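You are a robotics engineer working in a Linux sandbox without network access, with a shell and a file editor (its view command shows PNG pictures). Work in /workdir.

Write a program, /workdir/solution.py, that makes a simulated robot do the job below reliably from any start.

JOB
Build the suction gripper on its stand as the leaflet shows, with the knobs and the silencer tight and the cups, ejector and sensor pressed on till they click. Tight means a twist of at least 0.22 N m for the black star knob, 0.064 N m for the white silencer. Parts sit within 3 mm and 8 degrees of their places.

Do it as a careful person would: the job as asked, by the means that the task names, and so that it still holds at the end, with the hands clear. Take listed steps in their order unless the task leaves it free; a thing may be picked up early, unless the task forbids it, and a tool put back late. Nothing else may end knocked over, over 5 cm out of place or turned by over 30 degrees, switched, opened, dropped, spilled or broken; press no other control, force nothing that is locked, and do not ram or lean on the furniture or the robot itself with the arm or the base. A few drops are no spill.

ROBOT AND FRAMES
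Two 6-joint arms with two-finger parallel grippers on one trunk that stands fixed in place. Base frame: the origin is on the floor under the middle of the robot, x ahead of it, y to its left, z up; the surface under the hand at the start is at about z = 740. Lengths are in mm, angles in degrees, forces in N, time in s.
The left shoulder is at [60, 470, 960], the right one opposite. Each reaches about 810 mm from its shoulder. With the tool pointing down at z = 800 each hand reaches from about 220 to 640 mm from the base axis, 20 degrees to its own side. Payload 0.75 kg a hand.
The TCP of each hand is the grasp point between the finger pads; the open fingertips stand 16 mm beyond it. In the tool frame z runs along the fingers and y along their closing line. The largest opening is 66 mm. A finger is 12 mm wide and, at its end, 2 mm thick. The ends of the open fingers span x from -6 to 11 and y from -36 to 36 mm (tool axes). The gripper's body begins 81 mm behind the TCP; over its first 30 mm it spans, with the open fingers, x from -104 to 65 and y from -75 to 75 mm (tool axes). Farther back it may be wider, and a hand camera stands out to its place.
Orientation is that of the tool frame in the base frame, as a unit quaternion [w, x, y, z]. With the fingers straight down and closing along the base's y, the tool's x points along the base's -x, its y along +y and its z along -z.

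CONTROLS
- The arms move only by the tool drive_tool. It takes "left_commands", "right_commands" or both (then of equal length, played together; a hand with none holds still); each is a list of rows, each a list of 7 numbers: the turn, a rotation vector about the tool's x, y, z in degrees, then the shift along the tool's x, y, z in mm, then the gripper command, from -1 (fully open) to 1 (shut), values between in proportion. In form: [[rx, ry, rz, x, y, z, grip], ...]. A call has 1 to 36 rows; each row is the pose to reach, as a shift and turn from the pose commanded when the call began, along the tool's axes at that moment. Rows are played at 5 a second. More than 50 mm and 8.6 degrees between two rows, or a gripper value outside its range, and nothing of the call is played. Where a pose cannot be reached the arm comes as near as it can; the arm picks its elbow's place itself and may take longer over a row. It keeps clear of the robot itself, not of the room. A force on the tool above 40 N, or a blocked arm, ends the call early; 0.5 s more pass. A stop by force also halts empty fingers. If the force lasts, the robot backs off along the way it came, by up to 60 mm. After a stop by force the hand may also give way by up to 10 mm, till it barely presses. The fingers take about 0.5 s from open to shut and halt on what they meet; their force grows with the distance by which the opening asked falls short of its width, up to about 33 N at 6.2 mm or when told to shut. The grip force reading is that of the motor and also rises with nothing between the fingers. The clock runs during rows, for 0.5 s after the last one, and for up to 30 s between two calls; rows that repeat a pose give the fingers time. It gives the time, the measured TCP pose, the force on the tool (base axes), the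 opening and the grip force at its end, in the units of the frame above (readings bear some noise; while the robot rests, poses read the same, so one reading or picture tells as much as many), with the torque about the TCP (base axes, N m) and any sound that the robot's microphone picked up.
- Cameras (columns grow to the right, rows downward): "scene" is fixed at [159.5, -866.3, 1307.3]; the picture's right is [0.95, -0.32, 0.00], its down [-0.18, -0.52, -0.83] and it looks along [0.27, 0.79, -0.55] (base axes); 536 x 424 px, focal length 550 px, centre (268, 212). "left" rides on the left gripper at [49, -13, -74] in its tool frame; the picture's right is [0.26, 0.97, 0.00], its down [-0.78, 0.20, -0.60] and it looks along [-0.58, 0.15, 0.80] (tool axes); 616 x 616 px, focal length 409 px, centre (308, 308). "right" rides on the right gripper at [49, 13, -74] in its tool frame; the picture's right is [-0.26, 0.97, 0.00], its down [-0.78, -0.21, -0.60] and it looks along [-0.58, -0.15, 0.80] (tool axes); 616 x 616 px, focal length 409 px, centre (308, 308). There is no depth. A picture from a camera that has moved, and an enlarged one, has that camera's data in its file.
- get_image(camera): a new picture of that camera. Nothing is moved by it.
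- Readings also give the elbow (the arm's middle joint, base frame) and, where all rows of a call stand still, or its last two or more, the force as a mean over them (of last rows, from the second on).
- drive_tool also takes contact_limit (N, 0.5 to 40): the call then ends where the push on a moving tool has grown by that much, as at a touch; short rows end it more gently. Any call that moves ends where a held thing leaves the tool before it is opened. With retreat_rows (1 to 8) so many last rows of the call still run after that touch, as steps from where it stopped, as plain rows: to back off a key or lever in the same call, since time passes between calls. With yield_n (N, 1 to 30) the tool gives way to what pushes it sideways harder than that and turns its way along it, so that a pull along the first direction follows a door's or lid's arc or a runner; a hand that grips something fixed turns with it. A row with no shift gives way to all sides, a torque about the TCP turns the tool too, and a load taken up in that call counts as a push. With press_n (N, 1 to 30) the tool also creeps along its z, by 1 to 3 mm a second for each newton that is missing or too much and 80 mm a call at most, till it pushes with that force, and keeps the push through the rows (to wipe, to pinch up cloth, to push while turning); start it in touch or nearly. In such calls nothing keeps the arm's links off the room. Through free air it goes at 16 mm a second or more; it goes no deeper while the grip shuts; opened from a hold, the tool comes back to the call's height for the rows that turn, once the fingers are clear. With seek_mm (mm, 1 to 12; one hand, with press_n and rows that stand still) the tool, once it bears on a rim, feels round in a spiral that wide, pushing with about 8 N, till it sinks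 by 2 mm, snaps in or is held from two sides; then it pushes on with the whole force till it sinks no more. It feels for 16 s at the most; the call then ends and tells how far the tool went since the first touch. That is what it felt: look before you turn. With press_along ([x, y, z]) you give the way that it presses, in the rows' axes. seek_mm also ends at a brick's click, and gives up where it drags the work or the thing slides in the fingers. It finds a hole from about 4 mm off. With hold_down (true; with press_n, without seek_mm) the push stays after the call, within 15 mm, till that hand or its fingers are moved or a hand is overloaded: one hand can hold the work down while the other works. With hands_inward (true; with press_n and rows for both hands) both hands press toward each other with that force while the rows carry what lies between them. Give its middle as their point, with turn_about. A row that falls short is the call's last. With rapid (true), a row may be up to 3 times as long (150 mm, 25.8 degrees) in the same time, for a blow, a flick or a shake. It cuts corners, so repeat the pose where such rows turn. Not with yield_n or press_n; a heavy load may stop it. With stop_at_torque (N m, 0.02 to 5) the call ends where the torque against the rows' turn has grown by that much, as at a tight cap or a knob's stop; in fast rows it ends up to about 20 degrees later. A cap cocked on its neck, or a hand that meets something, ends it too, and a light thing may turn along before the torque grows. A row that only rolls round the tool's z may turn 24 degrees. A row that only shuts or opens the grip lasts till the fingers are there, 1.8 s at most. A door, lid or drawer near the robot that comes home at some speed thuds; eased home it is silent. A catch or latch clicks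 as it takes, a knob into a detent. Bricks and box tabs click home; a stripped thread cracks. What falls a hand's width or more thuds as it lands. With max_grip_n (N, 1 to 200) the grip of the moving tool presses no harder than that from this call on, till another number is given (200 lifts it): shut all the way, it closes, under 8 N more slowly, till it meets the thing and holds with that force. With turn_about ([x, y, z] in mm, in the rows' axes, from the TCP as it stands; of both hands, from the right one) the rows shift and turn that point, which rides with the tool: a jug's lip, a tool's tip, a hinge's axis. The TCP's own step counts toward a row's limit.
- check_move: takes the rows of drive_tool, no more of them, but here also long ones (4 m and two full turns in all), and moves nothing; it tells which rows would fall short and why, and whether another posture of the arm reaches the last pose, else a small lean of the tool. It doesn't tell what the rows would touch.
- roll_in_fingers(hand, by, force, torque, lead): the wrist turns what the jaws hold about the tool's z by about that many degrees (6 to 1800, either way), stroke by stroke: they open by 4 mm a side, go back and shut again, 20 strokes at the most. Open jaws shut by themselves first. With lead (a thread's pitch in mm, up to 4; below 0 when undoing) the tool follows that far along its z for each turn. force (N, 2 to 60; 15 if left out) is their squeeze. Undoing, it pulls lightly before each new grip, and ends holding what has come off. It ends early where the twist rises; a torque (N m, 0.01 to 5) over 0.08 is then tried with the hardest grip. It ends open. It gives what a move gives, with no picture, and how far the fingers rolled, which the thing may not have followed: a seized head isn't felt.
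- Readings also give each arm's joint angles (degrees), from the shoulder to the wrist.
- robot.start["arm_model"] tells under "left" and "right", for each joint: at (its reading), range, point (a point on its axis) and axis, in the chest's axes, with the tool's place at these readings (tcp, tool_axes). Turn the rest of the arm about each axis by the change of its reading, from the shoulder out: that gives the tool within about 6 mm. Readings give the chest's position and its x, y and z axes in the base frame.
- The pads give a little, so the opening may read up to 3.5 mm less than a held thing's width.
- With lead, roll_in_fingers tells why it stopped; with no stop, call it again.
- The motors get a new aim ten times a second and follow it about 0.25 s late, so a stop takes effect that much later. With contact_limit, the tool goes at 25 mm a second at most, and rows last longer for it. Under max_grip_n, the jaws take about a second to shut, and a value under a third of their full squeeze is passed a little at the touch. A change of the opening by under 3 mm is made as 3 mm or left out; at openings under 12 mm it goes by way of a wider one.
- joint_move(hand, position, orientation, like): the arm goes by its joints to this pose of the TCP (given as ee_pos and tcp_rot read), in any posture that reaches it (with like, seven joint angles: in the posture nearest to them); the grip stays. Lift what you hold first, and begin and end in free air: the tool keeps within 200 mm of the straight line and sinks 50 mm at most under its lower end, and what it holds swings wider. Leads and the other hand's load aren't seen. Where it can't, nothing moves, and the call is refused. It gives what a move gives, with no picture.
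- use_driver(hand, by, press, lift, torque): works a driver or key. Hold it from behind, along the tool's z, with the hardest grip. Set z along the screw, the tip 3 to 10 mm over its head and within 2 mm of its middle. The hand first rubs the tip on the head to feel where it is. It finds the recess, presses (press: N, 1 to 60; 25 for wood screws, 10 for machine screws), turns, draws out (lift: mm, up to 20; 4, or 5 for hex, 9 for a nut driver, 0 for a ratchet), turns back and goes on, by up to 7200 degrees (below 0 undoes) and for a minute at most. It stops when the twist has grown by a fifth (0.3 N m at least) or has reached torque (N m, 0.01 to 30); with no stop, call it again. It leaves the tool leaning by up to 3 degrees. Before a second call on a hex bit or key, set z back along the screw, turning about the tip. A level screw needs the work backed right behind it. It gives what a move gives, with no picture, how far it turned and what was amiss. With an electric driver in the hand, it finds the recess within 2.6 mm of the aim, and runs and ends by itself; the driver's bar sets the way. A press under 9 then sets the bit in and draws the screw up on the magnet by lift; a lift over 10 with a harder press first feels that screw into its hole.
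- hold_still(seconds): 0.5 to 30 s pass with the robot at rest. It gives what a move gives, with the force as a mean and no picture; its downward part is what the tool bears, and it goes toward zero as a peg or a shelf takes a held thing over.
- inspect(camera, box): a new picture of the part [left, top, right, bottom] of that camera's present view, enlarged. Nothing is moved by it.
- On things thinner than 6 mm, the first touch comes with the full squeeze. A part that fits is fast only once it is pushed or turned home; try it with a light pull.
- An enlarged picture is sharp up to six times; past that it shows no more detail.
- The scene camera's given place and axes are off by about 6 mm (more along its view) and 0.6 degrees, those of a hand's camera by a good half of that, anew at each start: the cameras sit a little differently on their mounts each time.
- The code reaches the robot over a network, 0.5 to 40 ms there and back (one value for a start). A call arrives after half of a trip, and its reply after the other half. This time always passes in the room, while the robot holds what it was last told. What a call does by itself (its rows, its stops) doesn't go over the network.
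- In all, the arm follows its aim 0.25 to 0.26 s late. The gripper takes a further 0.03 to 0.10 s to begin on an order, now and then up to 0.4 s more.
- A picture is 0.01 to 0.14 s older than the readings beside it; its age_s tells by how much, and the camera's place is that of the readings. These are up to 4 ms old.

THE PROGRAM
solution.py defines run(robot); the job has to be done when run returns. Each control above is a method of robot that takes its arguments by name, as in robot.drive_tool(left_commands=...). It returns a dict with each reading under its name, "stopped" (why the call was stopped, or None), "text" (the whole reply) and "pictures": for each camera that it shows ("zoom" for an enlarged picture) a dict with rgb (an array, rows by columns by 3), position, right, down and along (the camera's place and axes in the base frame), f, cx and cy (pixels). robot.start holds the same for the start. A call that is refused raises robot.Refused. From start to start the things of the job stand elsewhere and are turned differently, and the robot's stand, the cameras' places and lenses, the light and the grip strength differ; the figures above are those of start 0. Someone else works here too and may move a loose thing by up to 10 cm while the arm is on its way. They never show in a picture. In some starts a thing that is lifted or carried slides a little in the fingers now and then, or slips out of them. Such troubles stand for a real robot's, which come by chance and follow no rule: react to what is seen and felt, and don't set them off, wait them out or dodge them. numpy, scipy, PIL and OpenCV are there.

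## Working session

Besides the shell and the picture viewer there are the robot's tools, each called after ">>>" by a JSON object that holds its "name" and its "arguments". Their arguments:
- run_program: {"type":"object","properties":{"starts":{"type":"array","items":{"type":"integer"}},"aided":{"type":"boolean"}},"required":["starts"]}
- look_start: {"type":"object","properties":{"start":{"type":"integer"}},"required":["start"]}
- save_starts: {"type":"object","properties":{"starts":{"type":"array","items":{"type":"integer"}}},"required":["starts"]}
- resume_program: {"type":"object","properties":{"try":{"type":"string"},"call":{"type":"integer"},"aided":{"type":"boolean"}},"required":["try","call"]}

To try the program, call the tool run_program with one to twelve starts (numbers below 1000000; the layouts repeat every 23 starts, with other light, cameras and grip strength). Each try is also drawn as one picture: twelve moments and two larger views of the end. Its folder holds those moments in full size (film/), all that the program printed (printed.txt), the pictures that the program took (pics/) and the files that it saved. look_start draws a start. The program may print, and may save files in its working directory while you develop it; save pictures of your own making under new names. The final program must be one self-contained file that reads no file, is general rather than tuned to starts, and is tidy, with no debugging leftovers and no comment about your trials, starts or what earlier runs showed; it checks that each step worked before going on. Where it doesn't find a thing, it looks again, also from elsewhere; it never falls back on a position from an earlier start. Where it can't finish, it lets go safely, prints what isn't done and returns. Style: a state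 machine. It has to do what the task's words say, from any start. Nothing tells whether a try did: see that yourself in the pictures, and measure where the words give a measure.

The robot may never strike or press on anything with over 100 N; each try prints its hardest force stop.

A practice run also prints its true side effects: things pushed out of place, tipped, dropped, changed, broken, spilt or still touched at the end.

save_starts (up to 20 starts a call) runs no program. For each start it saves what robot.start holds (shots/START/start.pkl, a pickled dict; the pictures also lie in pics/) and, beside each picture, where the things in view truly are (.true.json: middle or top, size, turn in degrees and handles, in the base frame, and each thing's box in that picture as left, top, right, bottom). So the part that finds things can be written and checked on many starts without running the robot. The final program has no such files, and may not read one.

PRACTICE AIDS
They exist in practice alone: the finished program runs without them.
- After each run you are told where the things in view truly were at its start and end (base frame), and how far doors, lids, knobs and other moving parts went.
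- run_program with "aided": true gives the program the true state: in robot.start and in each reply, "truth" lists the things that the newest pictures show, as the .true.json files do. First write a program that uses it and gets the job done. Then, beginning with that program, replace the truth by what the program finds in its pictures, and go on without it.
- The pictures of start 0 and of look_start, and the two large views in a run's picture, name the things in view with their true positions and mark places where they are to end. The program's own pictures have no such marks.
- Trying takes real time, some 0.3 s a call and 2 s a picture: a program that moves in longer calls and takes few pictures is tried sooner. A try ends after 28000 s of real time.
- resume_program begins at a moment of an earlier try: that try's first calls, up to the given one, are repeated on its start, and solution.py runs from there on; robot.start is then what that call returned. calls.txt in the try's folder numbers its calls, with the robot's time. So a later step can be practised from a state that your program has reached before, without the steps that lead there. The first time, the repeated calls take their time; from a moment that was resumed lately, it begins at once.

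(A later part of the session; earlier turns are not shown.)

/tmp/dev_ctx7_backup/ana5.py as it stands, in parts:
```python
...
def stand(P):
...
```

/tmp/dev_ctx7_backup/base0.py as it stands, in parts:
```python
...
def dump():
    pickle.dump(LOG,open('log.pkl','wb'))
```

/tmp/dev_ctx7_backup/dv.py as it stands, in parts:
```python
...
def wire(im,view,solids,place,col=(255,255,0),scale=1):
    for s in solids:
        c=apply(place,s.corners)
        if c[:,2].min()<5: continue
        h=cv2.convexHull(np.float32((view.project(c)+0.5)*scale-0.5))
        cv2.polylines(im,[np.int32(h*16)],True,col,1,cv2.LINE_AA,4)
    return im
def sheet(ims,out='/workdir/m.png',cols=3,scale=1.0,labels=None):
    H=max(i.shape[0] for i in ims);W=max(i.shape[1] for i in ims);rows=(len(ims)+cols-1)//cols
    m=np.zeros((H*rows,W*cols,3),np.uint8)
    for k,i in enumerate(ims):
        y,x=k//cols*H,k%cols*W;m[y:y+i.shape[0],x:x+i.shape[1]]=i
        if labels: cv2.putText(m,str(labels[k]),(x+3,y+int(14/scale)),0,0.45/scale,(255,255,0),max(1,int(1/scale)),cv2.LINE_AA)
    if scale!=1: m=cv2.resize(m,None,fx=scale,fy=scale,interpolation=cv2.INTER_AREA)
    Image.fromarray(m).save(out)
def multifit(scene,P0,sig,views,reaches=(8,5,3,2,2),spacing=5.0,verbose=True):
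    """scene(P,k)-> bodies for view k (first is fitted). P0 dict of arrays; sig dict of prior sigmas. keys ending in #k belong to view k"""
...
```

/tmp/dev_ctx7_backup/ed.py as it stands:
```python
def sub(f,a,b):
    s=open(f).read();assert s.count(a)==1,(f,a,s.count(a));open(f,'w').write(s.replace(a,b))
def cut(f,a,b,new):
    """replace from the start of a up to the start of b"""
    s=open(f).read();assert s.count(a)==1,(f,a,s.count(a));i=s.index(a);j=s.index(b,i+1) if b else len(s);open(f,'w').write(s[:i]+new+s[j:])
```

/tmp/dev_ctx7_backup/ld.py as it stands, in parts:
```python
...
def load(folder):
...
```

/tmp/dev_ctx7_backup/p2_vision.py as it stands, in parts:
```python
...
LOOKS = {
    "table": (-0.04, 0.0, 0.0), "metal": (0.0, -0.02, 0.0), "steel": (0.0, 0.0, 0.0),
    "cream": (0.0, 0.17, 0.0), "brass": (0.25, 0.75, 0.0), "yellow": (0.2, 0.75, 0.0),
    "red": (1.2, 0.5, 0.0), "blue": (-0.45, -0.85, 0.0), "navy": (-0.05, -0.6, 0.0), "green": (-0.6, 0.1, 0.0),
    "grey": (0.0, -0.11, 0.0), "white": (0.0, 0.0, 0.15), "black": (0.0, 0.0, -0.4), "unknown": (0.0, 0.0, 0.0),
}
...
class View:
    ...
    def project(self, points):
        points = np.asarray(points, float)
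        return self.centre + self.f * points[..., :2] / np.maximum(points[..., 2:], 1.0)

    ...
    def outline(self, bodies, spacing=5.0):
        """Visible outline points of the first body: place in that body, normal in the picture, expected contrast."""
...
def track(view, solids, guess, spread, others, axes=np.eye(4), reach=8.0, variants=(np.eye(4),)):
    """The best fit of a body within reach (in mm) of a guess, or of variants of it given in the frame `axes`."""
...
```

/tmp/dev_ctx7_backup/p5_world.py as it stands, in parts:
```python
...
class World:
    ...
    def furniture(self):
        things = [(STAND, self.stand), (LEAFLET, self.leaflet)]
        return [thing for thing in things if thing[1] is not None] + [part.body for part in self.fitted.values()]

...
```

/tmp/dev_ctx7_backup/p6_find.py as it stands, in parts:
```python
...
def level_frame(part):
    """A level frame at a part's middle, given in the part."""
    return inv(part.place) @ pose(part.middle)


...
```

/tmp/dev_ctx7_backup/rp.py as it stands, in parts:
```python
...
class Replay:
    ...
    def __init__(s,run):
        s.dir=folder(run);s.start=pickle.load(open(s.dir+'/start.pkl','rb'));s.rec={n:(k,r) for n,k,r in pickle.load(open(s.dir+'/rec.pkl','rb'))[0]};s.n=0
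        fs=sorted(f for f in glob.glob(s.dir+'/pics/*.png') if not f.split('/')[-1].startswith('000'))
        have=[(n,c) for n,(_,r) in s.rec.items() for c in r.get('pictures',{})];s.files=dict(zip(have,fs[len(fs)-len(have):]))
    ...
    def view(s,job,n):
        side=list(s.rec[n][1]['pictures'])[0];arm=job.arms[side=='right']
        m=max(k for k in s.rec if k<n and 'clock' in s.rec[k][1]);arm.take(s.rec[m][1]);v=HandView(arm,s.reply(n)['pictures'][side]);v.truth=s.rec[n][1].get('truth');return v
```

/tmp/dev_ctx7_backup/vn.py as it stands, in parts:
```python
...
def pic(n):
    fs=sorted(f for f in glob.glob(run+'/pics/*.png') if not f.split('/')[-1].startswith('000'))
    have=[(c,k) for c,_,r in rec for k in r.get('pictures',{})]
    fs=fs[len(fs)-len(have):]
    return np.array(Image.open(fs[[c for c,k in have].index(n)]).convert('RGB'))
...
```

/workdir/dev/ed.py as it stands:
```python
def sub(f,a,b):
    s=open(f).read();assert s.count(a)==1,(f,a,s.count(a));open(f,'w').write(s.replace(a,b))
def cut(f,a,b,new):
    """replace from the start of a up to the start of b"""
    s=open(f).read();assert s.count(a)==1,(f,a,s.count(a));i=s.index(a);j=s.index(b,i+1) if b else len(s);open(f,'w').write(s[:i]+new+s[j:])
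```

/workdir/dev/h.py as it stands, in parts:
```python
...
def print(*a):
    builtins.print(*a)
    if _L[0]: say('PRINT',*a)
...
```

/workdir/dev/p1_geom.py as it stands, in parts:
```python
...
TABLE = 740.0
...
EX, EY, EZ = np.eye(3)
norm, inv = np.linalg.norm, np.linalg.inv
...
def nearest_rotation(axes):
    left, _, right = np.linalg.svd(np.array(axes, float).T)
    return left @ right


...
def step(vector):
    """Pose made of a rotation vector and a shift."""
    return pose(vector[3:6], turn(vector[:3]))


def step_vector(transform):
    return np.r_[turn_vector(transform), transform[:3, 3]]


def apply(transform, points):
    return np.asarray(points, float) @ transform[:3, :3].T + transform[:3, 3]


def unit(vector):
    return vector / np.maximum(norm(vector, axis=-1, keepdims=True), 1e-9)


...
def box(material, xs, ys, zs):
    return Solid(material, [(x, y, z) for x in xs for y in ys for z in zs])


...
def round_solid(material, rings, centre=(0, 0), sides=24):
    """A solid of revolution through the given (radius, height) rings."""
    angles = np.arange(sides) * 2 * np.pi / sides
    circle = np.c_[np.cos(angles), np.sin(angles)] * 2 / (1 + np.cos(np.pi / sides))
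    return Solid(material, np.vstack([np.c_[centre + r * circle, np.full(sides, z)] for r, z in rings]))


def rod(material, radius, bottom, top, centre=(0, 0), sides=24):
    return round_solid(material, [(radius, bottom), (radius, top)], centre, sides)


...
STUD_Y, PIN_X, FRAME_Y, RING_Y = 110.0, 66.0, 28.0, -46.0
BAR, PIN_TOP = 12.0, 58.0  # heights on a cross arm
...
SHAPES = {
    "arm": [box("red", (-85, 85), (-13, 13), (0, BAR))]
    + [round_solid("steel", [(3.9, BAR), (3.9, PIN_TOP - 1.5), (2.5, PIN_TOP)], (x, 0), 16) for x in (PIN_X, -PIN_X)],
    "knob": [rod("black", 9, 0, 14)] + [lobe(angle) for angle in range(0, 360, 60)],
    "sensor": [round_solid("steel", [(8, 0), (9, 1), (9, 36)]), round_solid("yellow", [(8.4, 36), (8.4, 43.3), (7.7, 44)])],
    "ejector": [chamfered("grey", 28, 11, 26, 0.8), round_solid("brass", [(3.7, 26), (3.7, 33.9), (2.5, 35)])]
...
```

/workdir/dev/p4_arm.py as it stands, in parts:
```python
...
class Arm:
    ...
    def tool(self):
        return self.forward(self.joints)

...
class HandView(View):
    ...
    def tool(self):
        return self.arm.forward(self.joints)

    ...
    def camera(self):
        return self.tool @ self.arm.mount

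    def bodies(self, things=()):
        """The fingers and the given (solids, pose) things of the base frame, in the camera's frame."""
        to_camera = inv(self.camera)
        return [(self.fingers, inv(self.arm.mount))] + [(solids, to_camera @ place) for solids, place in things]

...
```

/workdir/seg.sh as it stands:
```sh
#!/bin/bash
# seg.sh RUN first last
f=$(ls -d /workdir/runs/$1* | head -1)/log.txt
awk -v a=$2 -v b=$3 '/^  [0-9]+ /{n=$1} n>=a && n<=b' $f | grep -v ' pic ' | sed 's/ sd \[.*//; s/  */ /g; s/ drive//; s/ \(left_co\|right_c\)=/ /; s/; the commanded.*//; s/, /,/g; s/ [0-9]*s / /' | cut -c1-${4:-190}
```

```bash
cd /workdir; ./seg.sh 036_start11 125 150 130 | grep -v "sup 0.[789]"; python3 dev/vn.py 036_start11 s=616 92 141
```

```text
 moved [-0.1 -0.1 1.9 0.6 -1.4 0.8]
approach left cross arm @125
 126 l 36 p[396.5,445.5,914.3] F[-0.6,0.1,-5.3] M[-0.03,-0.09,0.13] w66.1 g0.1 
 127 l 15 p[394.7,445.3,930.0] F[-1.08,0.54,-5.07] M[-0.03,-0.11,0.12] w66.1 g0.2 
 part sup 1.00 n 165 err 0.20
 moved [ 0. -0. 0. 0. 0. -0.]
grasp left cross arm @128
 move left lean 0 w 26 [40.0,34.0] pad [ 2.5 0. 11.5] cost 1.15 seated True at [394.4 443.6 769. ]
 129 l 14 p[392.9,440.9,786.8] F[2.11,1.07,3.06] M[0.03,0.1,-0.09] w40.0 g0.1 
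 part sup 1.00 n 331 err 0.27
 moved [-0. -0. -0. -0.5 -1.6 -1.2]
 131 l 9 p[392.2,439.1,779.3] F[1.53,0.73,3.05] M[0.05,0.06,-0.13] w40.0 g0.0 
 132 l 9 p[393.0,439.7,780.7] F[2.1,0.82,3.21] M[0.03,0.04,-0.15] w40.0 g0.0 
 133 l 7 p[394.0,439.9,759.1] F[0.09,0.06,2.88] M[-0.04,0.14,-0.03] w40.0 g0.0 
 134 l 3 p[393.4,439.8,757.7] F[-1.8,0.68,3.04] M[-0.01,0.1,0.0] w40.0 g0.2 
 135 l 2 max_gri=200 p[393.5,439.8,757.6] F[-0.7,0.22,2.96] M[-0.1,0.16,0.0] w25.4 g32.9 
 closed 25.40 [-0.1 -0.1 0.1 0. 1.2 0.6]
 136 l 7 p[389.8,439.6,783.1] F[1.8,-1.05,-7.09] M[0.0,-0.08,-0.01] w25.4 g33.0 
align left cross arm @136
 137 l 33 p[347.2,243.4,845.4] F[1.28,-1.2,1.49] M[0.11,0.06,0.04] w25.4 g33.3 
 in hand [-0.3 -0.2 -0.2 -0.4 0.6 -1. ]
 drift [ 0. -0.1 0. -0.1 0.3 0.3]
 base [-0.1 -0. 0.1 0.1 0.8 0.6]
 OFFSET [-0.7 1.2 36.4] [ 0.4 -0.1 -0.3]
 139 l 9 p[349.2,244.0,837.0] F[1.76,-0.36,1.78] M[0.13,0.06,-0.11] w25.4 g32.5 
 140 l 9 p[348.1,242.2,837.3] F[1.31,-0.67,1.87] M[0.09,0.03,-0.11] w25.4 g33.0 
 load sup 1.00 n 403 err 0.33
 in hand [-0.3 -0.2 -0.2 -0.4 0.6 -0.9]
 drift [-0.1 -0.1 0. -0.3 0.2 0.1]
 base [-0.2 -0. 0.1 0.1 0.8 0.4]
 OFFSET [ 0.3 -0.1 28.6] [ 0.1 0.1 -0.1]
insert left cross arm @141
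 142 l 7 p[350.3,242.5,830.8] F[-0.18,1.17,15.85] M[0.11,0.27,-0.04] w25.4 g33.4 
 load sup 1.00 n 359 err 0.34
 in hand [-0.2 -0.2 -0.2 -0.5 0.6 -0.9]
 drift [ 0.1 -0.1 0. 0.1 0.4 0.1]
 base [-0.1 -0.1 0.2 -0. 0.7 0.4]
 OFFSET [ 2.3 0.2 22.1] [ 0. -0.4 -0.1]
 144 l 5 p[350.9,242.1,830.3] F[-1.82,2.4,21.52] M[0.17,0.35,-0.01] w25.4 g33.0 
 in hand [-0.3 -1.6 -0.2 -0.2 0.6 -1.3]
 drift [ 0. -0.1 0. 0.1 0.4 -0.1]
 base [-0.1 -0.1 0.1 0. 0.7 0.4]
 OFFSET [ 2.8 -0.4 22.1] [-0.2 0.7 -0.2]
 146 l 5 p[349.0,243.1,836.5] F[-0.53,0.65,-7.19] M[-0.05,-0.12,-0.03] w25.4 g33.1 
align left cross arm @146
 147 l 15 p[349.0,241.1,846.5] F[1.74,-0.53,1.71] M[0.04,0.11,-0.02] w25.4 g33.0 
 in hand [-0.4 -1.9 -0.2 0.2 0.5 -1.4]
 drift [-0. -0.1 0.1 -0. 0.3 0.2]
 base [-0.1 -0. 0.1 0.1 0.7 0.5]
 OFFSET [ 0.9 -1. 38. ] [-0. 1.9 0.3]
 149 l 9 p[347.8,243.6,837.4] F[1.5,-0.72,1.64] M[0.01,0.08,-0.07] w25.4 g33.5 
 150 l 9 p[348.2,241.8,836.1] F[1.84,-0.83,1.4] M[0.03,0.13,-0.05] w25.4 g32.9 
```

View /workdir/m.png

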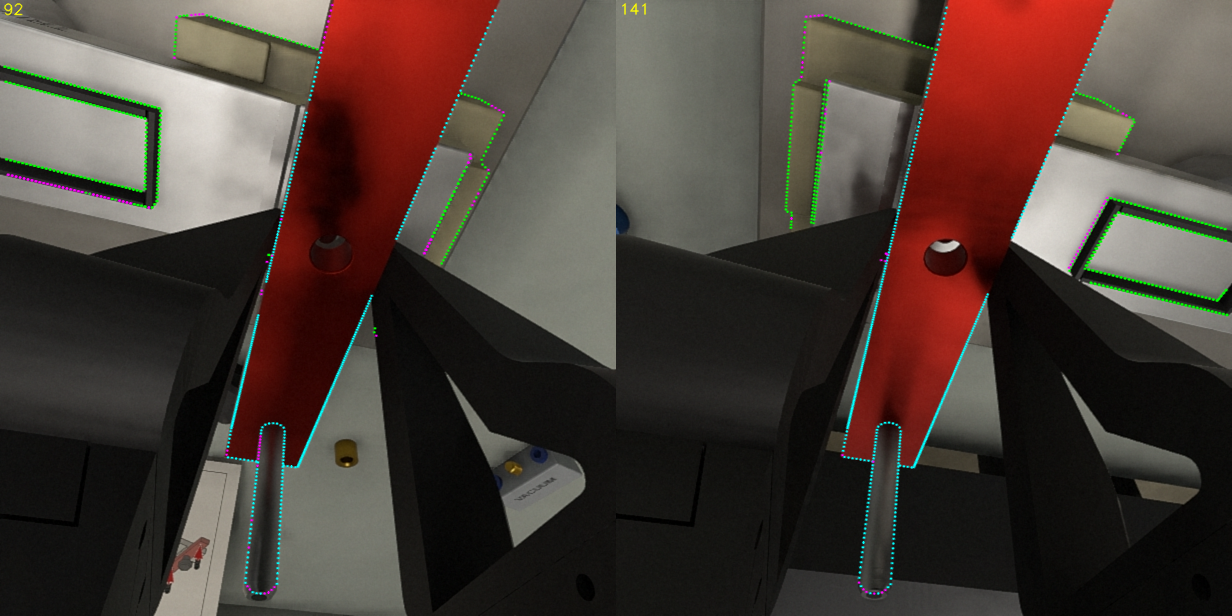

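```bash
cd /workdir/dev; cat dv.py | head -60; cat > t46.py <<'E'
from rp import *
ims=[]
for run,n in (('036_start11',92),('036_start11',141),('036_start12',None),('036_start18',None),('036_start0',None),('036_start9',None)):
    R=Replay(run)
    if n is None: n=min(int(f.split('ck_')[1].split('_')[0]) for f in glob.glob(R.dir+'/ck_*_insert.pkl'))
    job=R.job(n,'insert');v=R.view(job,n);arm=v.arm
    pl=inv(arm.mount)@arm.load.place
    im=cv2.resize(v.rgb,None,fx=4,fy=4,interpolation=cv2.INTER_CUBIC);im=np.uint8(255*(im/255.)**0.6)
    wire(im,v,[rod('x',4.5,BAR,BAR+0.01)],pl,scale=4)
    ims.append(cv2.getRectSubPix(im,(420,420),tuple(map(float,v.project(apply(pl,(0,0,BAR)))*4))))
    t=[x for x in v.truth if 'cross' in x['name'] and x['centre'][2]>790][0]
    print(run,n,'f',v.f,v.centre,'mount',step_vector(inv(arm.given_mount)@arm.mount),'est',apply(v.tool@arm.load.place,(0,0,29)),'true',t['centre'],t['size'],'stand',job.world.stand[:2,3],'look',-v.tool[:2,0])
sheet(ims,cols=3)
E
python3 t46.py
```

```text
import sys,pickle,json,glob,os
_D=os.path.dirname(os.path.abspath(__file__))
for _f in sorted(glob.glob(_D+'/p[0-9]_*.py')): exec(compile(open(_f).read(),_f,'exec'))
from PIL import Image
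np.set_printoptions(precision=2,suppress=True,linewidth=170)
def draw(view,bodies,fit=None,scale=1,spacing=3.0):
    im=cv2.resize(view.rgb,None,fx=scale,fy=scale,interpolation=cv2.INTER_CUBIC)
    if fit is not None and hasattr(fit,'marks'):
        pts,_,_,good=fit.marks
    else:
        pts=view.outline(bodies,spacing)[0];good=np.ones(len(pts),bool)
    for u,g in zip(view.project(apply(bodies[0][1],pts)),good):
        cv2.circle(im,tuple(np.int32(((u+0.5)*scale-0.5)*16)),12,(0,255,0) if g else (255,0,255),-1,cv2.LINE_AA,4)
    return im
def wire(im,view,solids,place,col=(255,255,0),scale=1):
    for s in solids:
        c=apply(place,s.corners)
        if c[:,2].min()<5: continue
        h=cv2.convexHull(np.float32((view.project(c)+0.5)*scale-0.5))
        cv2.polylines(im,[np.int32(h*16)],True,col,1,cv2.LINE_AA,4)
    return im
def sheet(ims,out='/workdir/m.png',cols=3,scale=1.0,labels=None):
    H=max(i.shape[0] for i in ims);W=max(i.shape[1] for i in ims);rows=(len(ims)+cols-1)//cols
    m=np.zeros((H*rows,W*cols,3),np.uint8)
    for k,i in enumerate(ims):
        y,x=k//cols*H,k%cols*W;m[y:y+i.shape[0],x:x+i.shape[1]]=i
        if labels: cv2.putText(m,str(labels[k]),(x+3,y+int(14/scale)),0,0.45/scale,(255,255,0),max(1,int(1/scale)),cv2.LINE_AA)
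    if scale!=1: m=cv2.resize(m,None,fx=scale,fy=scale,interpolation=cv2.INTER_AREA)
    Image.fromarray(m).save(out)
def multifit(scene,P0,sig,views,reaches=(8,5,3,2,2),spacing=5.0,verbose=True):
    """scene(P,k)-> bodies for view k (first is fitted). P0 dict of arrays; sig dict of prior sigmas. keys ending in #k belong to view k"""
    keys=list(sig);P={k:np.array(v,float) for k,v in P0.items()}
    sizes=[P[k].size for k in keys];off=np.r_[0,np.cumsum(sizes)]
    x0=np.concatenate([P[k].ravel() for k in keys]);s=np.concatenate([np.broadcast_to(sig[k],P[k].shape).ravel() for k in keys])
    def un(x):
        Q=dict(P)
        for i,k in enumerate(keys): Q[k]=x[off[i]:off[i+1]].reshape(P[k].shape)
        return Q
    owner=np.concatenate([np.full(n,int(k.split('#')[1]) if '#' in k else -1) for k,n in zip(keys,sizes)])
    x=x0.copy()
    def pix(Q,k,src):
        so,pl=scene(Q,k)[0]
        allc=np.vstack([t.corners for t in so]);o=np.r_[0,np.cumsum([len(t.corners) for t in so])][src[:,0].astype(int)]
        X=allc[o+src[:,1].astype(int)]*(1-src[:,3:])+allc[o+src[:,2].astype(int)]*src[:,3:]
        return views[k].project(apply(pl,X))
    for reach in reaches:
        M=[]
        Q=un(x)
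        for k,v in enumerate(views):
            b=scene(Q,k);pts,n,c=v.outline(b,spacing)
            if len(pts)<5: M.append(None);continue
            u=v.project(apply(b[0][1],pts));o,cl=v.edges(u,n,c,reach);M.append((v.sources.copy(),n,(u*n).sum(1)+o,cl))
        ks=[k for k in range(len(views)) if M[k] is not None]
        def res(x,only=None):
            Q=un(x);return {k:M[k][2]-(pix(Q,k,M[k][0])*M[k][1]).sum(1) for k in ks if only is None or only<0 or only==k}
        r0=res(x);J={k:np.zeros((len(r0[k]),len(x))) for k in ks}
        for i in range(len(x)):
            d=np.zeros(len(x));d[i]=1e-2
            for k,r in res(x+d,owner[i]).items(): J[k][:,i]=(r0[k]-r)/1e-2
        J=np.vstack([J[k] for k in ks]);r=np.concatenate([r0[k] for k in ks]);cl=np.concatenate([M[k][3] for k in ks]);dx=np.zeros(len(x))
036_start11 92 f 409.4 [307.5 307.5] mount [ 0.02 -0.22 -0.15 -3.27  1.74 -3.21] est [350.38 240.22 847.27] true [346.0, 239.0, 849.0] [26.0, 170.0, 58.0] stand [350.21 130.  ] look [ 1. -0.]
036_start11 141 f 409.4 [307.5 307.5] mount [ 0.02 -0.22 -0.15 -3.27  1.74 -3.21] est [350.53 240.98 848.12] true [353.0, 241.0, 849.0] [26.0, 170.0, 58.0] stand [350.21 130.  ] look [-1.    0.01]
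036_start12 56 f 409.4 [307.5 307.5] mount [-0.05 -0.26  0.02  4.9  -0.15 -7.2 ] est [ 399.05 -131.22  847.73] true [396.0, -129.0, 851.0] [26.0, 170.0, 58.0] stand [399.96 -21.37] look [ 1.   -0.01]
036_start18 55 f 409.4 [307.5 307.5] mount [-0.03 -0.13  0.17 -1.73  2.24 -7.52] est [401.68  89.4  847.95] true [398.0, 89.0, 850.0] [26.0, 170.0, 58.0] stand [402.12 -19.99] look [ 1.   -0.01]
036_start0 59 f 409.4 [307.5 307.5] mount [-0.55  0.06 -0.03 -1.85  1.63  0.17] est [ 401.73 -127.4   847.14] true [398.0, -130.0, 848.0] [26.0, 170.0, 58.0] stand [401.06 -17.58] look [1.   0.02]
036_start9 60 f 409.4 [307.5 307.5] mount [-0.09 -0.16  0.33  2.7   1.17  1.71] est [ 347.81 -133.5   846.55] true [348.0, -130.0, 848.0] [26.0, 170.0, 58.0] stand [349.21 -23.15] look [ 1.   -0.01]
```

View /workdir/m.png

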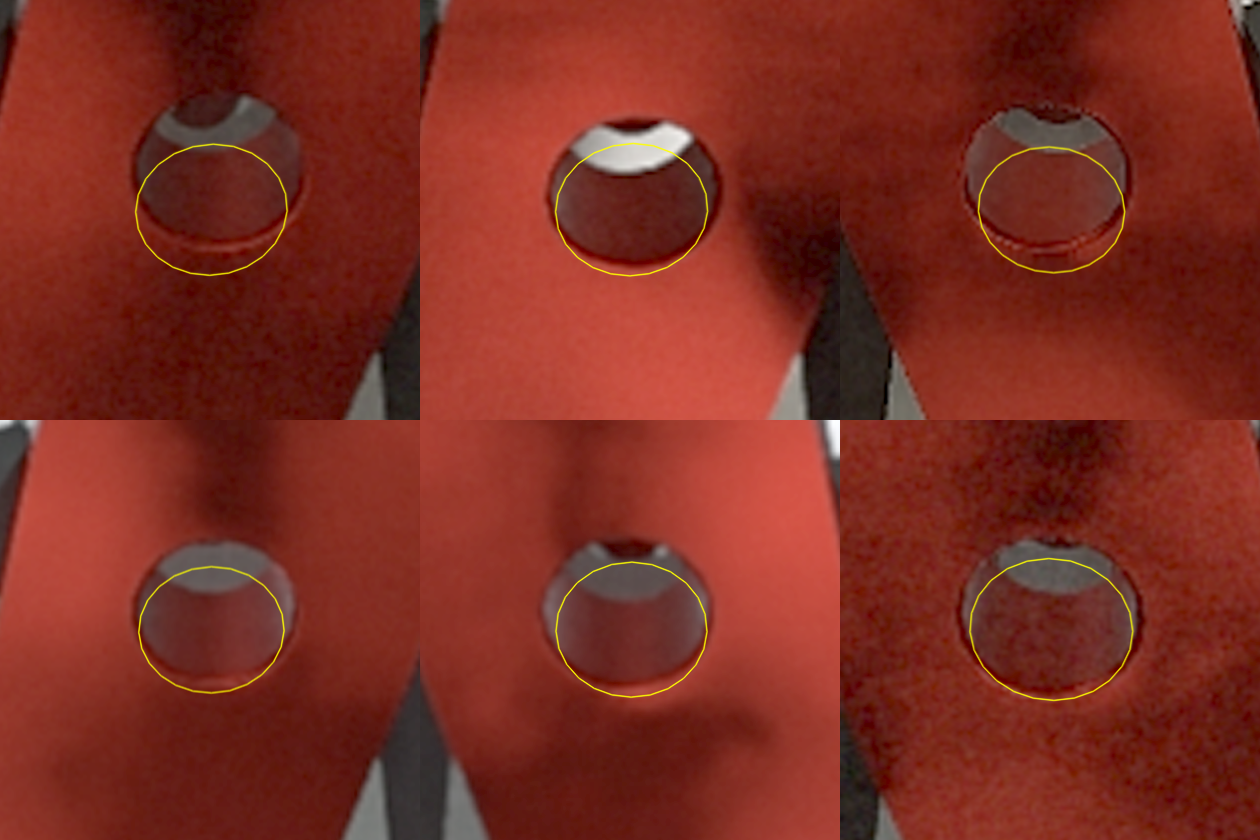

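```bash
cd /workdir/dev; cat > t47.py <<'E'
from rp import *
import collections,re
out=collections.defaultdict(list);data=[]
for run in sorted(glob.glob('/workdir/runs/03[3-6]_start*')):
    try: R=Replay(run)
    except Exception as e: continue
    for f in sorted(glob.glob(R.dir+'/ck_*_grasp.pkl'),key=lambda f:int(f.split('ck_')[1].split('_')[0])):
        n=int(f.split('ck_')[1].split('_')[0])
        try: job=R.job(n,'grasp')
        except Exception: continue
        m=min([k for k in R.rec if k>n and R.rec[k][0]=='get_image'],default=None)
        if m is None or m>n+4 or not R.rec[m][1].get('truth'): continue
        v=R.view(job,m);part=job.part
        job.arms=job.arms
        p0=part.place.copy()
        fit=track(v,SHAPES[part.kind],inv(v.camera)@part.place,[0.4,0.4,10,6,6,1.5],v.bodies(job.world.furniture()),level_frame(part),5.0)
        part.place=v.camera@fit.place
        t=min(v.truth,key=lambda x:norm(np.array(x['centre'])-part.middle))
        if norm(t['centre']-part.middle)>10: continue
        look=unit(-v.tool[:3,0]*(1,1,0));d=part.middle-t['centre']
        low=min(apply(part.place,s.corners)[:,2].min() for s in SHAPES[part.kind])-TABLE
        out[part.kind+('' if part.place[2,2]>0.9 else '_lying')].append((d@look,d@np.cross(EZ,look),d[2],low,fit.support))
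        data.append((run,n,m,part.kind))
for k,a in out.items(): a=np.array(a);print(k,len(a),'mean',a.mean(0),'sd',a.std(0))
pickle.dump(data,open('/tmp/picks.pkl','wb'))
E
time python3 t47.py 2>&1 | grep -v "^      "; cat p5_world.py | sed -n 1,125p
```

```text
collar 11 mean [ 0.92 -1.4   0.25  0.17  0.53] sd [3.12 3.25 0.42 0.42 0.25]
arm 30 mean [ 1.89 -0.57 -1.52 -1.81  0.94] sd [2.12 1.95 1.21 1.17 0.18]
knob 13 mean [-0.53 -2.28  0.17  0.16  0.56] sd [3.54 2.29 0.68 0.68 0.26]
ejector_lying 5 mean [-1.41  0.26 -0.75 -0.78  0.29] sd [2.47 4.16 1.32 1.31 0.3 ]
ejector 3 mean [-0.84 -1.42  0.4  -0.15  0.4 ] sd [0.71 1.69 0.96 0.95 0.31]
spring 8 mean [ 0.45 -0.   -0.34 -0.35  0.34] sd [4.55 2.52 0.37 0.37 0.15]
cup 8 mean [-0.35 -0.59  0.95  0.45  0.26] sd [3.63 2.92 1.08 1.08 0.25]


# ---------------------------------------------------------------- what is where

CELL = 10.0  # the table is mapped in cells of this size
CELLS = np.stack(np.broadcast_arrays(np.arange(170, 800, CELL)[:, None], np.arange(-640, 690, CELL), TABLE), axis=-1)
TABLE_COLOUR = np.array([145.0, 152.0, 148.5])  # each camera is balanced to show the table like this


class Part:
    def __init__(self, kind, place):
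        self.kind, self.place = kind, place

    @property
    def body(self):
        return SHAPES[self.kind], self.place

    @property
    def middle(self):
        return apply(self.place, (0, 0, HEIGHTS[self.kind] / 2))


class Obstacles:
    """Convex solids in the base frame, for clearance checks."""

    def __init__(self, bodies):
        corners = [apply(place, solid.corners) for solids, place in bodies for solid in solids]
        self.low, self.high = (np.array([pick(c, 0) for c in corners]).reshape(-1, 3) for pick in (np.min, np.max))
        self.planes = [solid.planes @ inv(place) for solids, place in bodies for solid in solids]

    def clearance(self, points, enough):
        """The least distance of the points from the solids, if that is less than enough."""
        gap = enough
        overlap = (self.high > points.min(0) - gap) & (self.low < points.max(0) + gap)
        for index in np.flatnonzero(overlap.all(1)):
            near = points[points[:, 2] < self.high[index, 2] + gap]
            near = near[np.all((near > self.low[index] - gap) & (near < self.high[index] + gap), axis=1)]
            if len(near):
                gap = min(gap, (near @ self.planes[index][:, :3].T + self.planes[index][:, 3]).max(1).min())
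        return gap


class World:
    """What is known of the stand, the leaflet, the table and the parts."""

    def __init__(self):
        self.stand = self.leaflet = None
        self.loose, self.fitted = [], {}
        self.sights = []  # pictures of the stand with their fits
        self.seen, self.table = np.zeros((2, *CELLS.shape[:2]), bool)

    def furniture(self):
        things = [(STAND, self.stand), (LEAFLET, self.leaflet)]
        return [thing for thing in things if thing[1] is not None] + [part.body for part in self.fitted.values()]

    def obstacles(self, without=(), seats=()):
        """All but some loose parts, and with the given seats filled."""
        return Obstacles(self.furniture() + [part.body for part in self.loose if part not in without]
                         + [(SHAPES[seat.kind], self.seat_pose(seat)) for seat in seats])

    def seat_pose(self, seat):
        if seat.base in self.fitted:
            return self.fitted[seat.base].place @ seat.place
        return (self.seat_pose(SEATS[seat.base]) if seat.base else self.stand) @ seat.place

    def observe(self, view):
        """Brings the map of the table and the list of loose parts up to date; gives the parts in the picture."""
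        finder = Finder(view, self)
        shown, pixels = self.cells_in(view)
        dark = cv2.morphologyEx(np.uint8(finder.looks[..., 2] < -0.15), cv2.MORPH_OPEN, np.ones((45, 45)))
        self.seen |= shown & (view.sample(dark, pixels) == 0)
        self.table |= shown & (view.sample(np.uint8(finder.bare & finder.near & ~finder.plate), pixels) > 0)
        unconfirmed, found = list(self.loose), []
        for part in finder.search():
            alike = [old for old in unconfirmed if old.kind == part.kind]
            old = min(alike, key=lambda old: norm(old.middle - part.middle), default=None)
            if old is None or norm(old.middle - part.middle) > (60 if part.kind == "arm" else 16):
                self.loose.append(part)
                old = part
            else:
                unconfirmed.remove(old)
                if part.doubt < max(1.2 * old.doubt, 330):
                    vars(old).update(vars(part))
            found.append(old)
        for old in unconfirmed:
            if finder.is_gone(old) or any(norm(old.middle - part.middle) < 12 and part.doubt < old.doubt for part in found):
                self.loose.remove(old)
        return found

    def calibrate(self):
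        """Finds the stand's place and the arms' joint offsets and camera mounts that explain all pictures of the stand."""
        arms = list(dict.fromkeys(view.arm for view, _ in self.sights))
        noise = np.diag(np.square([0.08, 0.08, 0.08, 0.4, 0.4, 0.4]))
        weights = [np.linalg.inv(np.linalg.cholesky(np.linalg.inv(fit.information) + noise)) for _, fit in self.sights]
        first, beam = self.stand, shift(z=BEAM)

        def errors(values):
            self.stand, priors = first @ pose((*values[:2], 0), turn(values[2] * EZ)), [values[:3] / 100]
            for arm, (offsets, change) in zip(arms, values[3:].reshape(-1, 2, 6)):
                tips = shift(*apply(inv(arm.seen_mount), TIP))
                arm.offsets, arm.mount = offsets, arm.seen_mount @ tips @ step(change) @ inv(tips)
                priors += [offsets / 3, change / (0.4, 0.4, 0.4, 0.1, 0.12, 0.8)]
            misses = [weight @ step_vector(inv(view.camera @ fit.place @ beam) @ self.stand @ beam)
                      for (view, fit), weight in zip(self.sights, weights)]
            return np.concatenate(misses + priors)

        start = np.concatenate([np.zeros(3)] + [np.r_[arm.offsets, np.zeros(6)] for arm in arms])
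        errors(least_squares(errors, start, loss="soft_l1", f_scale=2, xtol=1e-4).x)

    def find_leaflet(self, views):
        """Searches behind the stand for the outline of a sheet that is brighter and warmer than its surroundings."""
        width, rise = SHEET[0] / 2 * EY, unit(SHEET_RISE)
        shares = np.linspace(0.05, 0.95, 8)[:, None]
        rims = [(-width + 2 * shares * width, rise)] + [(side * width + shares * SHEET_RISE, -side * EY) for side in (1, -1)]
        inner, outer = (np.vstack([rim + side * 7 * inward for rim, inward in rims]) for side in (1, -1))
        feet = np.array([(x, y, 0) for x in np.arange(160, 400, 6.0) for y in np.arange(-180, 181, 6.0)])
        yaws = np.arange(-16, 17, 2.0)
        merit = np.zeros((len(yaws), len(feet)))
        for view in views:
            paper = cv2.GaussianBlur(view.looks @ np.float32([1.5, 0.5, 1]), (0, 0), 1.0)
            paper[view.hidden(view.bodies([(STAND, self.stand)]), 4)] = np.nan
            paper[[0, -1]] = paper[:, [0, -1]] = np.nan
            for row, yaw in zip(merit, yaws):
                inside, outside = (view.sample(paper, view.pixels(apply(self.stand, feet[:, None] + apply(spin(z=yaw), rim))))
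                                   for rim in (inner, outer))
real	0m12.657s
user	0m12.289s
sys	0m0.291s
```

```bash
cd /workdir/runs; ls 036_start0/pics/*.png | wc -l; ls 036_start0/pics/*.png | sed -n '1,5p;60,64p' ; ls 036_start0/pics/*.png | tail -3; grep -c " pic " 036_start0/log.txt; ls 036_start11/pics/*.png | wc -l;  grep -c " pic " 036_start11/log.txt; ls 036_start0 | grep -v ck_; cat 036_start0/pics/$(ls 036_start0/pics | grep json | tail -1) | head -c 600
```

```text
210
036_start0/pics/000_left.png
036_start0/pics/000_right.png
036_start0/pics/000_scene.png
036_start0/pics/006_left.png
036_start0/pics/009_left.png
036_start0/pics/235_right.png
036_start0/pics/246_right.png
036_start0/pics/253_right.png
036_start0/pics/256_right.png
036_start0/pics/259_right.png
036_start0/pics/986_left.png
036_start0/pics/988_left.png
036_start0/pics/996_left.png
207
86
83
calls.txt
film
film.png
log.txt
pics
printed.txt
rec.pkl
solution.py
start.pkl
{"position": [372.3, 110.3, 961.9], "right": [0.4533, -0.8913, 0.0124], "down": [-0.7371, -0.367, 0.5675], "along": [-0.5013, -0.2664, -0.8232], "f": 409.4, "cx": 308.0, "cy": 308.0, "age_s": 0.103}
```

```bash
cd /workdir/dev; python3 - <<'E'
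from ed import *
sub('rp.py',"fs=sorted(f for f in glob.glob(s.dir+'/pics/*.png') if not f.split('/')[-1].startswith('000'))","fs=sorted((f for f in glob.glob(s.dir+'/pics/*.png') if not f.split('/')[-1].startswith('000')),key=lambda f:int(f.split('/')[-1].split('_')[0]))")
sub('vn.py',"fs=sorted(f for f in glob.glob(run+'/pics/*.png') if not f.split('/')[-1].startswith('000'))","fs=sorted((f for f in glob.glob(run+'/pics/*.png') if not f.split('/')[-1].startswith('000')),key=lambda f:int(f.split('/')[-1].split('_')[0]))")
E
sed -i "s/        if norm(t\['centre'\]-part.middle)>10: continue/        if norm(t['centre']-part.middle)>10 or fit.support<0.6: continue/" t47.py; time python3 t47.py 2>&1 | grep -v "^      "
```

```text
collar 11 mean [1.06 0.1  0.39 0.31 0.89] sd [3.01 2.73 0.68 0.68 0.07]
arm 30 mean [ 2.03 -0.69 -1.45 -1.74  0.99] sd [2.11 1.67 1.24 1.19 0.01]
knob 13 mean [-0.61 -1.77  0.45  0.44  0.83] sd [2.98 2.74 0.63 0.63 0.09]
ejector_lying 5 mean [-1.67 -0.64 -0.8  -0.84  0.76] sd [2.15 3.49 1.57 1.55 0.07]
ejector 3 mean [-0.42 -0.4   0.91  0.33  0.8 ] sd [2.6  2.96 1.18 1.16 0.03]
spring 8 mean [ 1.68 -0.5  -0.9  -0.91  0.87] sd [3.14 2.22 0.59 0.6  0.11]
cup 8 mean [0.35 0.38 1.03 0.52 0.99] sd [3.45 2.95 0.88 0.88 0.01]
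real	0m12.010s
user	0m11.638s
sys	0m0.234s
```

```bash
cd /workdir/dev; cat > t48.py <<'E'
from rp import *
ims=[]
for run,n in (('036_start11',141),('036_start12',56),('036_start18',55),('036_start0',59)):
    R=Replay(run)
    job=R.job(n,'insert');v=R.view(job,n);arm=v.arm
    pl=inv(arm.mount)@arm.load.place
    s=1 if apply(pl,(50,0,0))[2]<apply(pl,(-50,0,0))[2] else -1
    im=cv2.resize(v.rgb,None,fx=6,fy=6,interpolation=cv2.INTER_CUBIC);im=np.uint8(255*(im/255.)**0.6)
    for p in ((s*40,13,BAR),(s*40,-13,BAR),(-s*80,0,BAR),(-s*66,0,52)):
        i2=im.copy()
        for u in v.project(apply(pl,v.outline([(arm.load_solids,pl)],4)[0])): cv2.circle(i2,tuple(np.int32(((u+0.5)*6-0.5)*16)),16,(255,255,0),-1,cv2.LINE_AA,4)
        ims.append(cv2.getRectSubPix(i2,(520 if p[2]==BAR and not p[1] else 260,260),tuple(map(float,v.project(apply(pl,p))*6))))
m=np.vstack([np.hstack(ims[i:i+4]) for i in range(0,16,4)]);Image.fromarray(m).save('/workdir/m.png')
E
python3 t48.py
```

```text
(no output)
```

View /workdir/m.png

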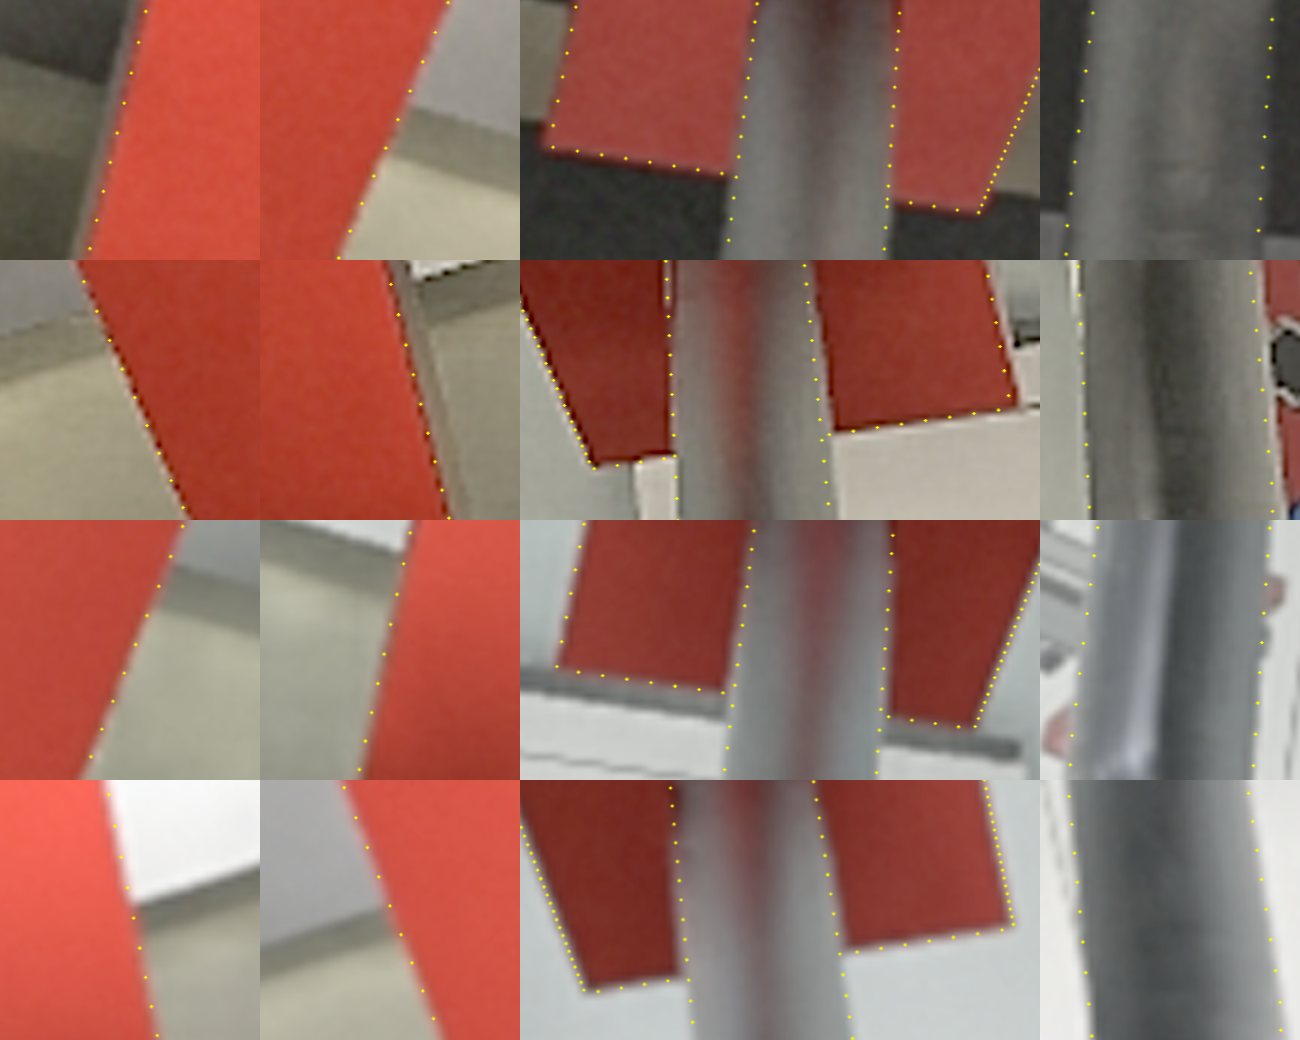

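```bash
cd /workdir/dev; sed -n 60,80p dv.py; cat > t49.py <<'E'
from rp import *
LOOKS['bore']=(0.6,0.25,-0.1)
views=[];P={};sig={};oth=[];tags=[]
for run in sorted(glob.glob('/workdir/runs/036_start*')):
    R=Replay(run)
    for st in ('grasp','insert'):
      cnt=0
      for n in sorted(int(f.split('ck_')[1].split('_')[0]) for f in glob.glob(R.dir+f'/ck_*_{st}.pkl')):
        job=R.job(n,st)
        if job.part.kind!='arm' or cnt>=2 or R.rec[n][0]!='get_image' or job.misses and st=='insert': continue
        v=R.view(job,n);cnt+=1
        pl=inv(v.camera)@job.part.place if st=='grasp' else inv(v.arm.mount)@v.arm.load.place
        pl[:3,:3]=nearest_rotation(pl[:3,:3].T)
        k=len(views);views.append(v);oth.append((pl,v.bodies(job.world.furniture())));P[f'p#{k}']=np.zeros(6);sig[f'p#{k}']=np.array([.7,.7,2,4,4,4]);tags.append((run[-7:],st,n))
P.update(hw=[13.],hl=[85.],hr=[4.9],pr=[3.9],hz=[11.7],top=[58.]);sig.update(hw=1,hl=0.3,hr=1,pr=0.5,hz=0.2,top=1)
def scene(Q,k):
    hw,hl,hr,pr,hz,top=(Q[a][0] for a in ('hw','hl','hr','pr','hz','top'))
    so=[box("red",(-hl,hl),(-hw,hw),(0,BAR))]+[round_solid("steel",[(pr,BAR),(pr,top-1.5),(2.5,top)],(x,0),16) for x in (PIN_X,-PIN_X)]+[rod('bore',hr,BAR-0.01,BAR+0.01)]
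    return [(so,oth[k][0]@step(Q[f'p#{k}']))]+oth[k][1]
print(len(views))
out=multifit(scene,P,sig,views,reaches=(9,6,3,2))
Q=out[0] if isinstance(out,tuple) else out
for k,t in enumerate(tags):
    s=1 if apply(oth[k][0],(50,0,0))[2]>apply(oth[k][0],(-50,0,0))[2] else -1
    print(t,Q[f'p#{k}']*(s,s,1,s,s,1))
pickle.dump((Q,),open('/tmp/q.pkl','wb'))
ims=[]
for k,t in enumerate(tags):
    if t[1]=='insert' and len(ims)<12:
        v=views[k];so,pl=scene(Q,k)[0];im=cv2.resize(v.rgb,None,fx=4,fy=4,interpolation=cv2.INTER_CUBIC);im=np.uint8(255*(im/255.)**0.6)
        wire(im,v,so[-1:],pl,scale=4);ims.append(cv2.getRectSubPix(im,(220,220),tuple(map(float,v.project(apply(pl,(0,0,BAR)))*4))))
sheet(ims,cols=6)
E
time python3 t49.py 2>&1 | cut -c1-150
```

```text
        J=np.vstack([J[k] for k in ks]);r=np.concatenate([r0[k] for k in ks]);cl=np.concatenate([M[k][3] for k in ks]);dx=np.zeros(len(x))
        for sc in np.geomspace(max(reach/2,.6),max(reach/6,.6),8):
            m=r-J@dx;w=cl/(1+(m/sc)**2)**2/(1+sc**2)
            H=(J.T*w)@J+np.diag(1/s**2);dx=np.linalg.solve(H,J.T@(w*r)-(x-x0)/s**2)
        x=x+dx;m=r-J@dx
        if verbose: print('reach',reach,'n',len(r),'good',np.mean((abs(m)<1.3)&(cl>.3)).round(2),'med',np.median(abs(m)).round(2))
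    return un(x),un(np.sqrt(np.diag(np.linalg.inv(H))))
MOUNT={'left':pose((48.4,-13,-74),turn((-31.12,-24.0,72.5))),'right':pose((48.4,13,-73.8),turn((-25.63,-33.37,100.87)))}
32
reach 9 n 7881 good 0.95 med 0.12
reach 6 n 7984 good 0.96 med 0.11
reach 3 n 8004 good 0.96 med 0.09
reach 2 n 8019 good 0.96 med 0.09
('_start0', 'grasp', 45) [ 0.06  0.01 -0.   -0.8   0.11  1.81]
('_start0', 'grasp', 69) [-0.06  0.08  0.01 -0.2  -0.16  3.36]
('_start0', 'insert', 59) [ 0.01 -0.07  0.01 -1.6   0.15  1.08]
('_start0', 'insert', 81) [ 0.03 -0.01 -0.   -1.42 -0.16  0.97]
('_start1', 'grasp', 71) [-0.16  0.3   0.01  0.19 -0.12  2.55]
('_start1', 'grasp', 116) [-0.05  0.06  0.06 -0.16 -0.41  0.62]
('_start1', 'insert', 81) [ 0.06 -0.06 -0.01 -1.55 -0.13  0.96]
('_start1', 'insert', 147) [ 0.02  0.1  -0.01 -0.95  0.13  0.92]
('start11', 'grasp', 77) [ 0.   -0.08 -0.   -1.25 -0.15  2.27]
('start11', 'grasp', 128) [-0.17  0.14  0.01 -0.51 -0.16  1.97]
('start11', 'insert', 92) [ 0.07 -0.03 -0.01 -1.48 -0.21  1.04]
('start11', 'insert', 141) [-0.04 -0.13 -0.03 -1.66 -0.21  1.05]
('start12', 'grasp', 45) [ 0.12  0.2   0.   -0.63  0.12  2.02]
('start12', 'grasp', 102) [ 0.05 -0.06  0.01 -1.09  0.14  2.11]
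('start12', 'insert', 56) [-0.41 -0.19  0.05 -2.5   0.24  1.22]
('start12', 'insert', 114) [-0.52 -0.09  0.03 -2.42  0.23  1.3 ]
('start13', 'grasp', 44) [-0.14  0.3   0.02 -0.74 -0.16  2.3 ]
('start13', 'grasp', 68) [-0.03  0.19 -0.01 -0.83  0.1   2.29]
('start13', 'insert', 57) [ 0.03 -0.01 -0.   -1.47 -0.17  0.99]
('start13', 'insert', 82) [ 0.03  0.13 -0.02 -1.05  0.15  0.98]
('start15', 'grasp', 50) [-0.12 -0.02  0.   -0.93 -0.17  2.13]
('start15', 'grasp', 76) [-0.02  0.11 -0.   -0.97  0.09  2.38]
('start15', 'insert', 66) [-0.02 -0.02 -0.01 -1.45 -0.17  0.99]
('start15', 'insert', 89) [-0.04  0.05 -0.01 -1.15  0.13  0.9 ]
('start18', 'grasp', 44) [-0.16  0.35  0.01 -0.37 -0.12  1.68]
('start18', 'grasp', 66) [ 0.08  0.02 -0.01 -0.99  0.17  2.25]
('start18', 'insert', 55) [ 0.07 -0.17 -0.03 -1.84 -0.18  1.11]
('start18', 'insert', 81) [-0.26 -0.18  0.06 -1.88  0.25  1.15]
('_start9', 'grasp', 47) [ 0.14  0.11  0.   -0.73  0.13  2.03]
('_start9', 'grasp', 71) [-0.02  0.3   0.03 -0.53 -0.1   2.61]
('_start9', 'insert', 60) [-0.02  0.01 -0.   -1.31  0.19  0.95]
('_start9', 'insert', 83) [ 0.04  0.   -0.   -1.33 -0.11  0.95]
real	0m9.245s
user	0m8.930s
sys	0m1.127s
```

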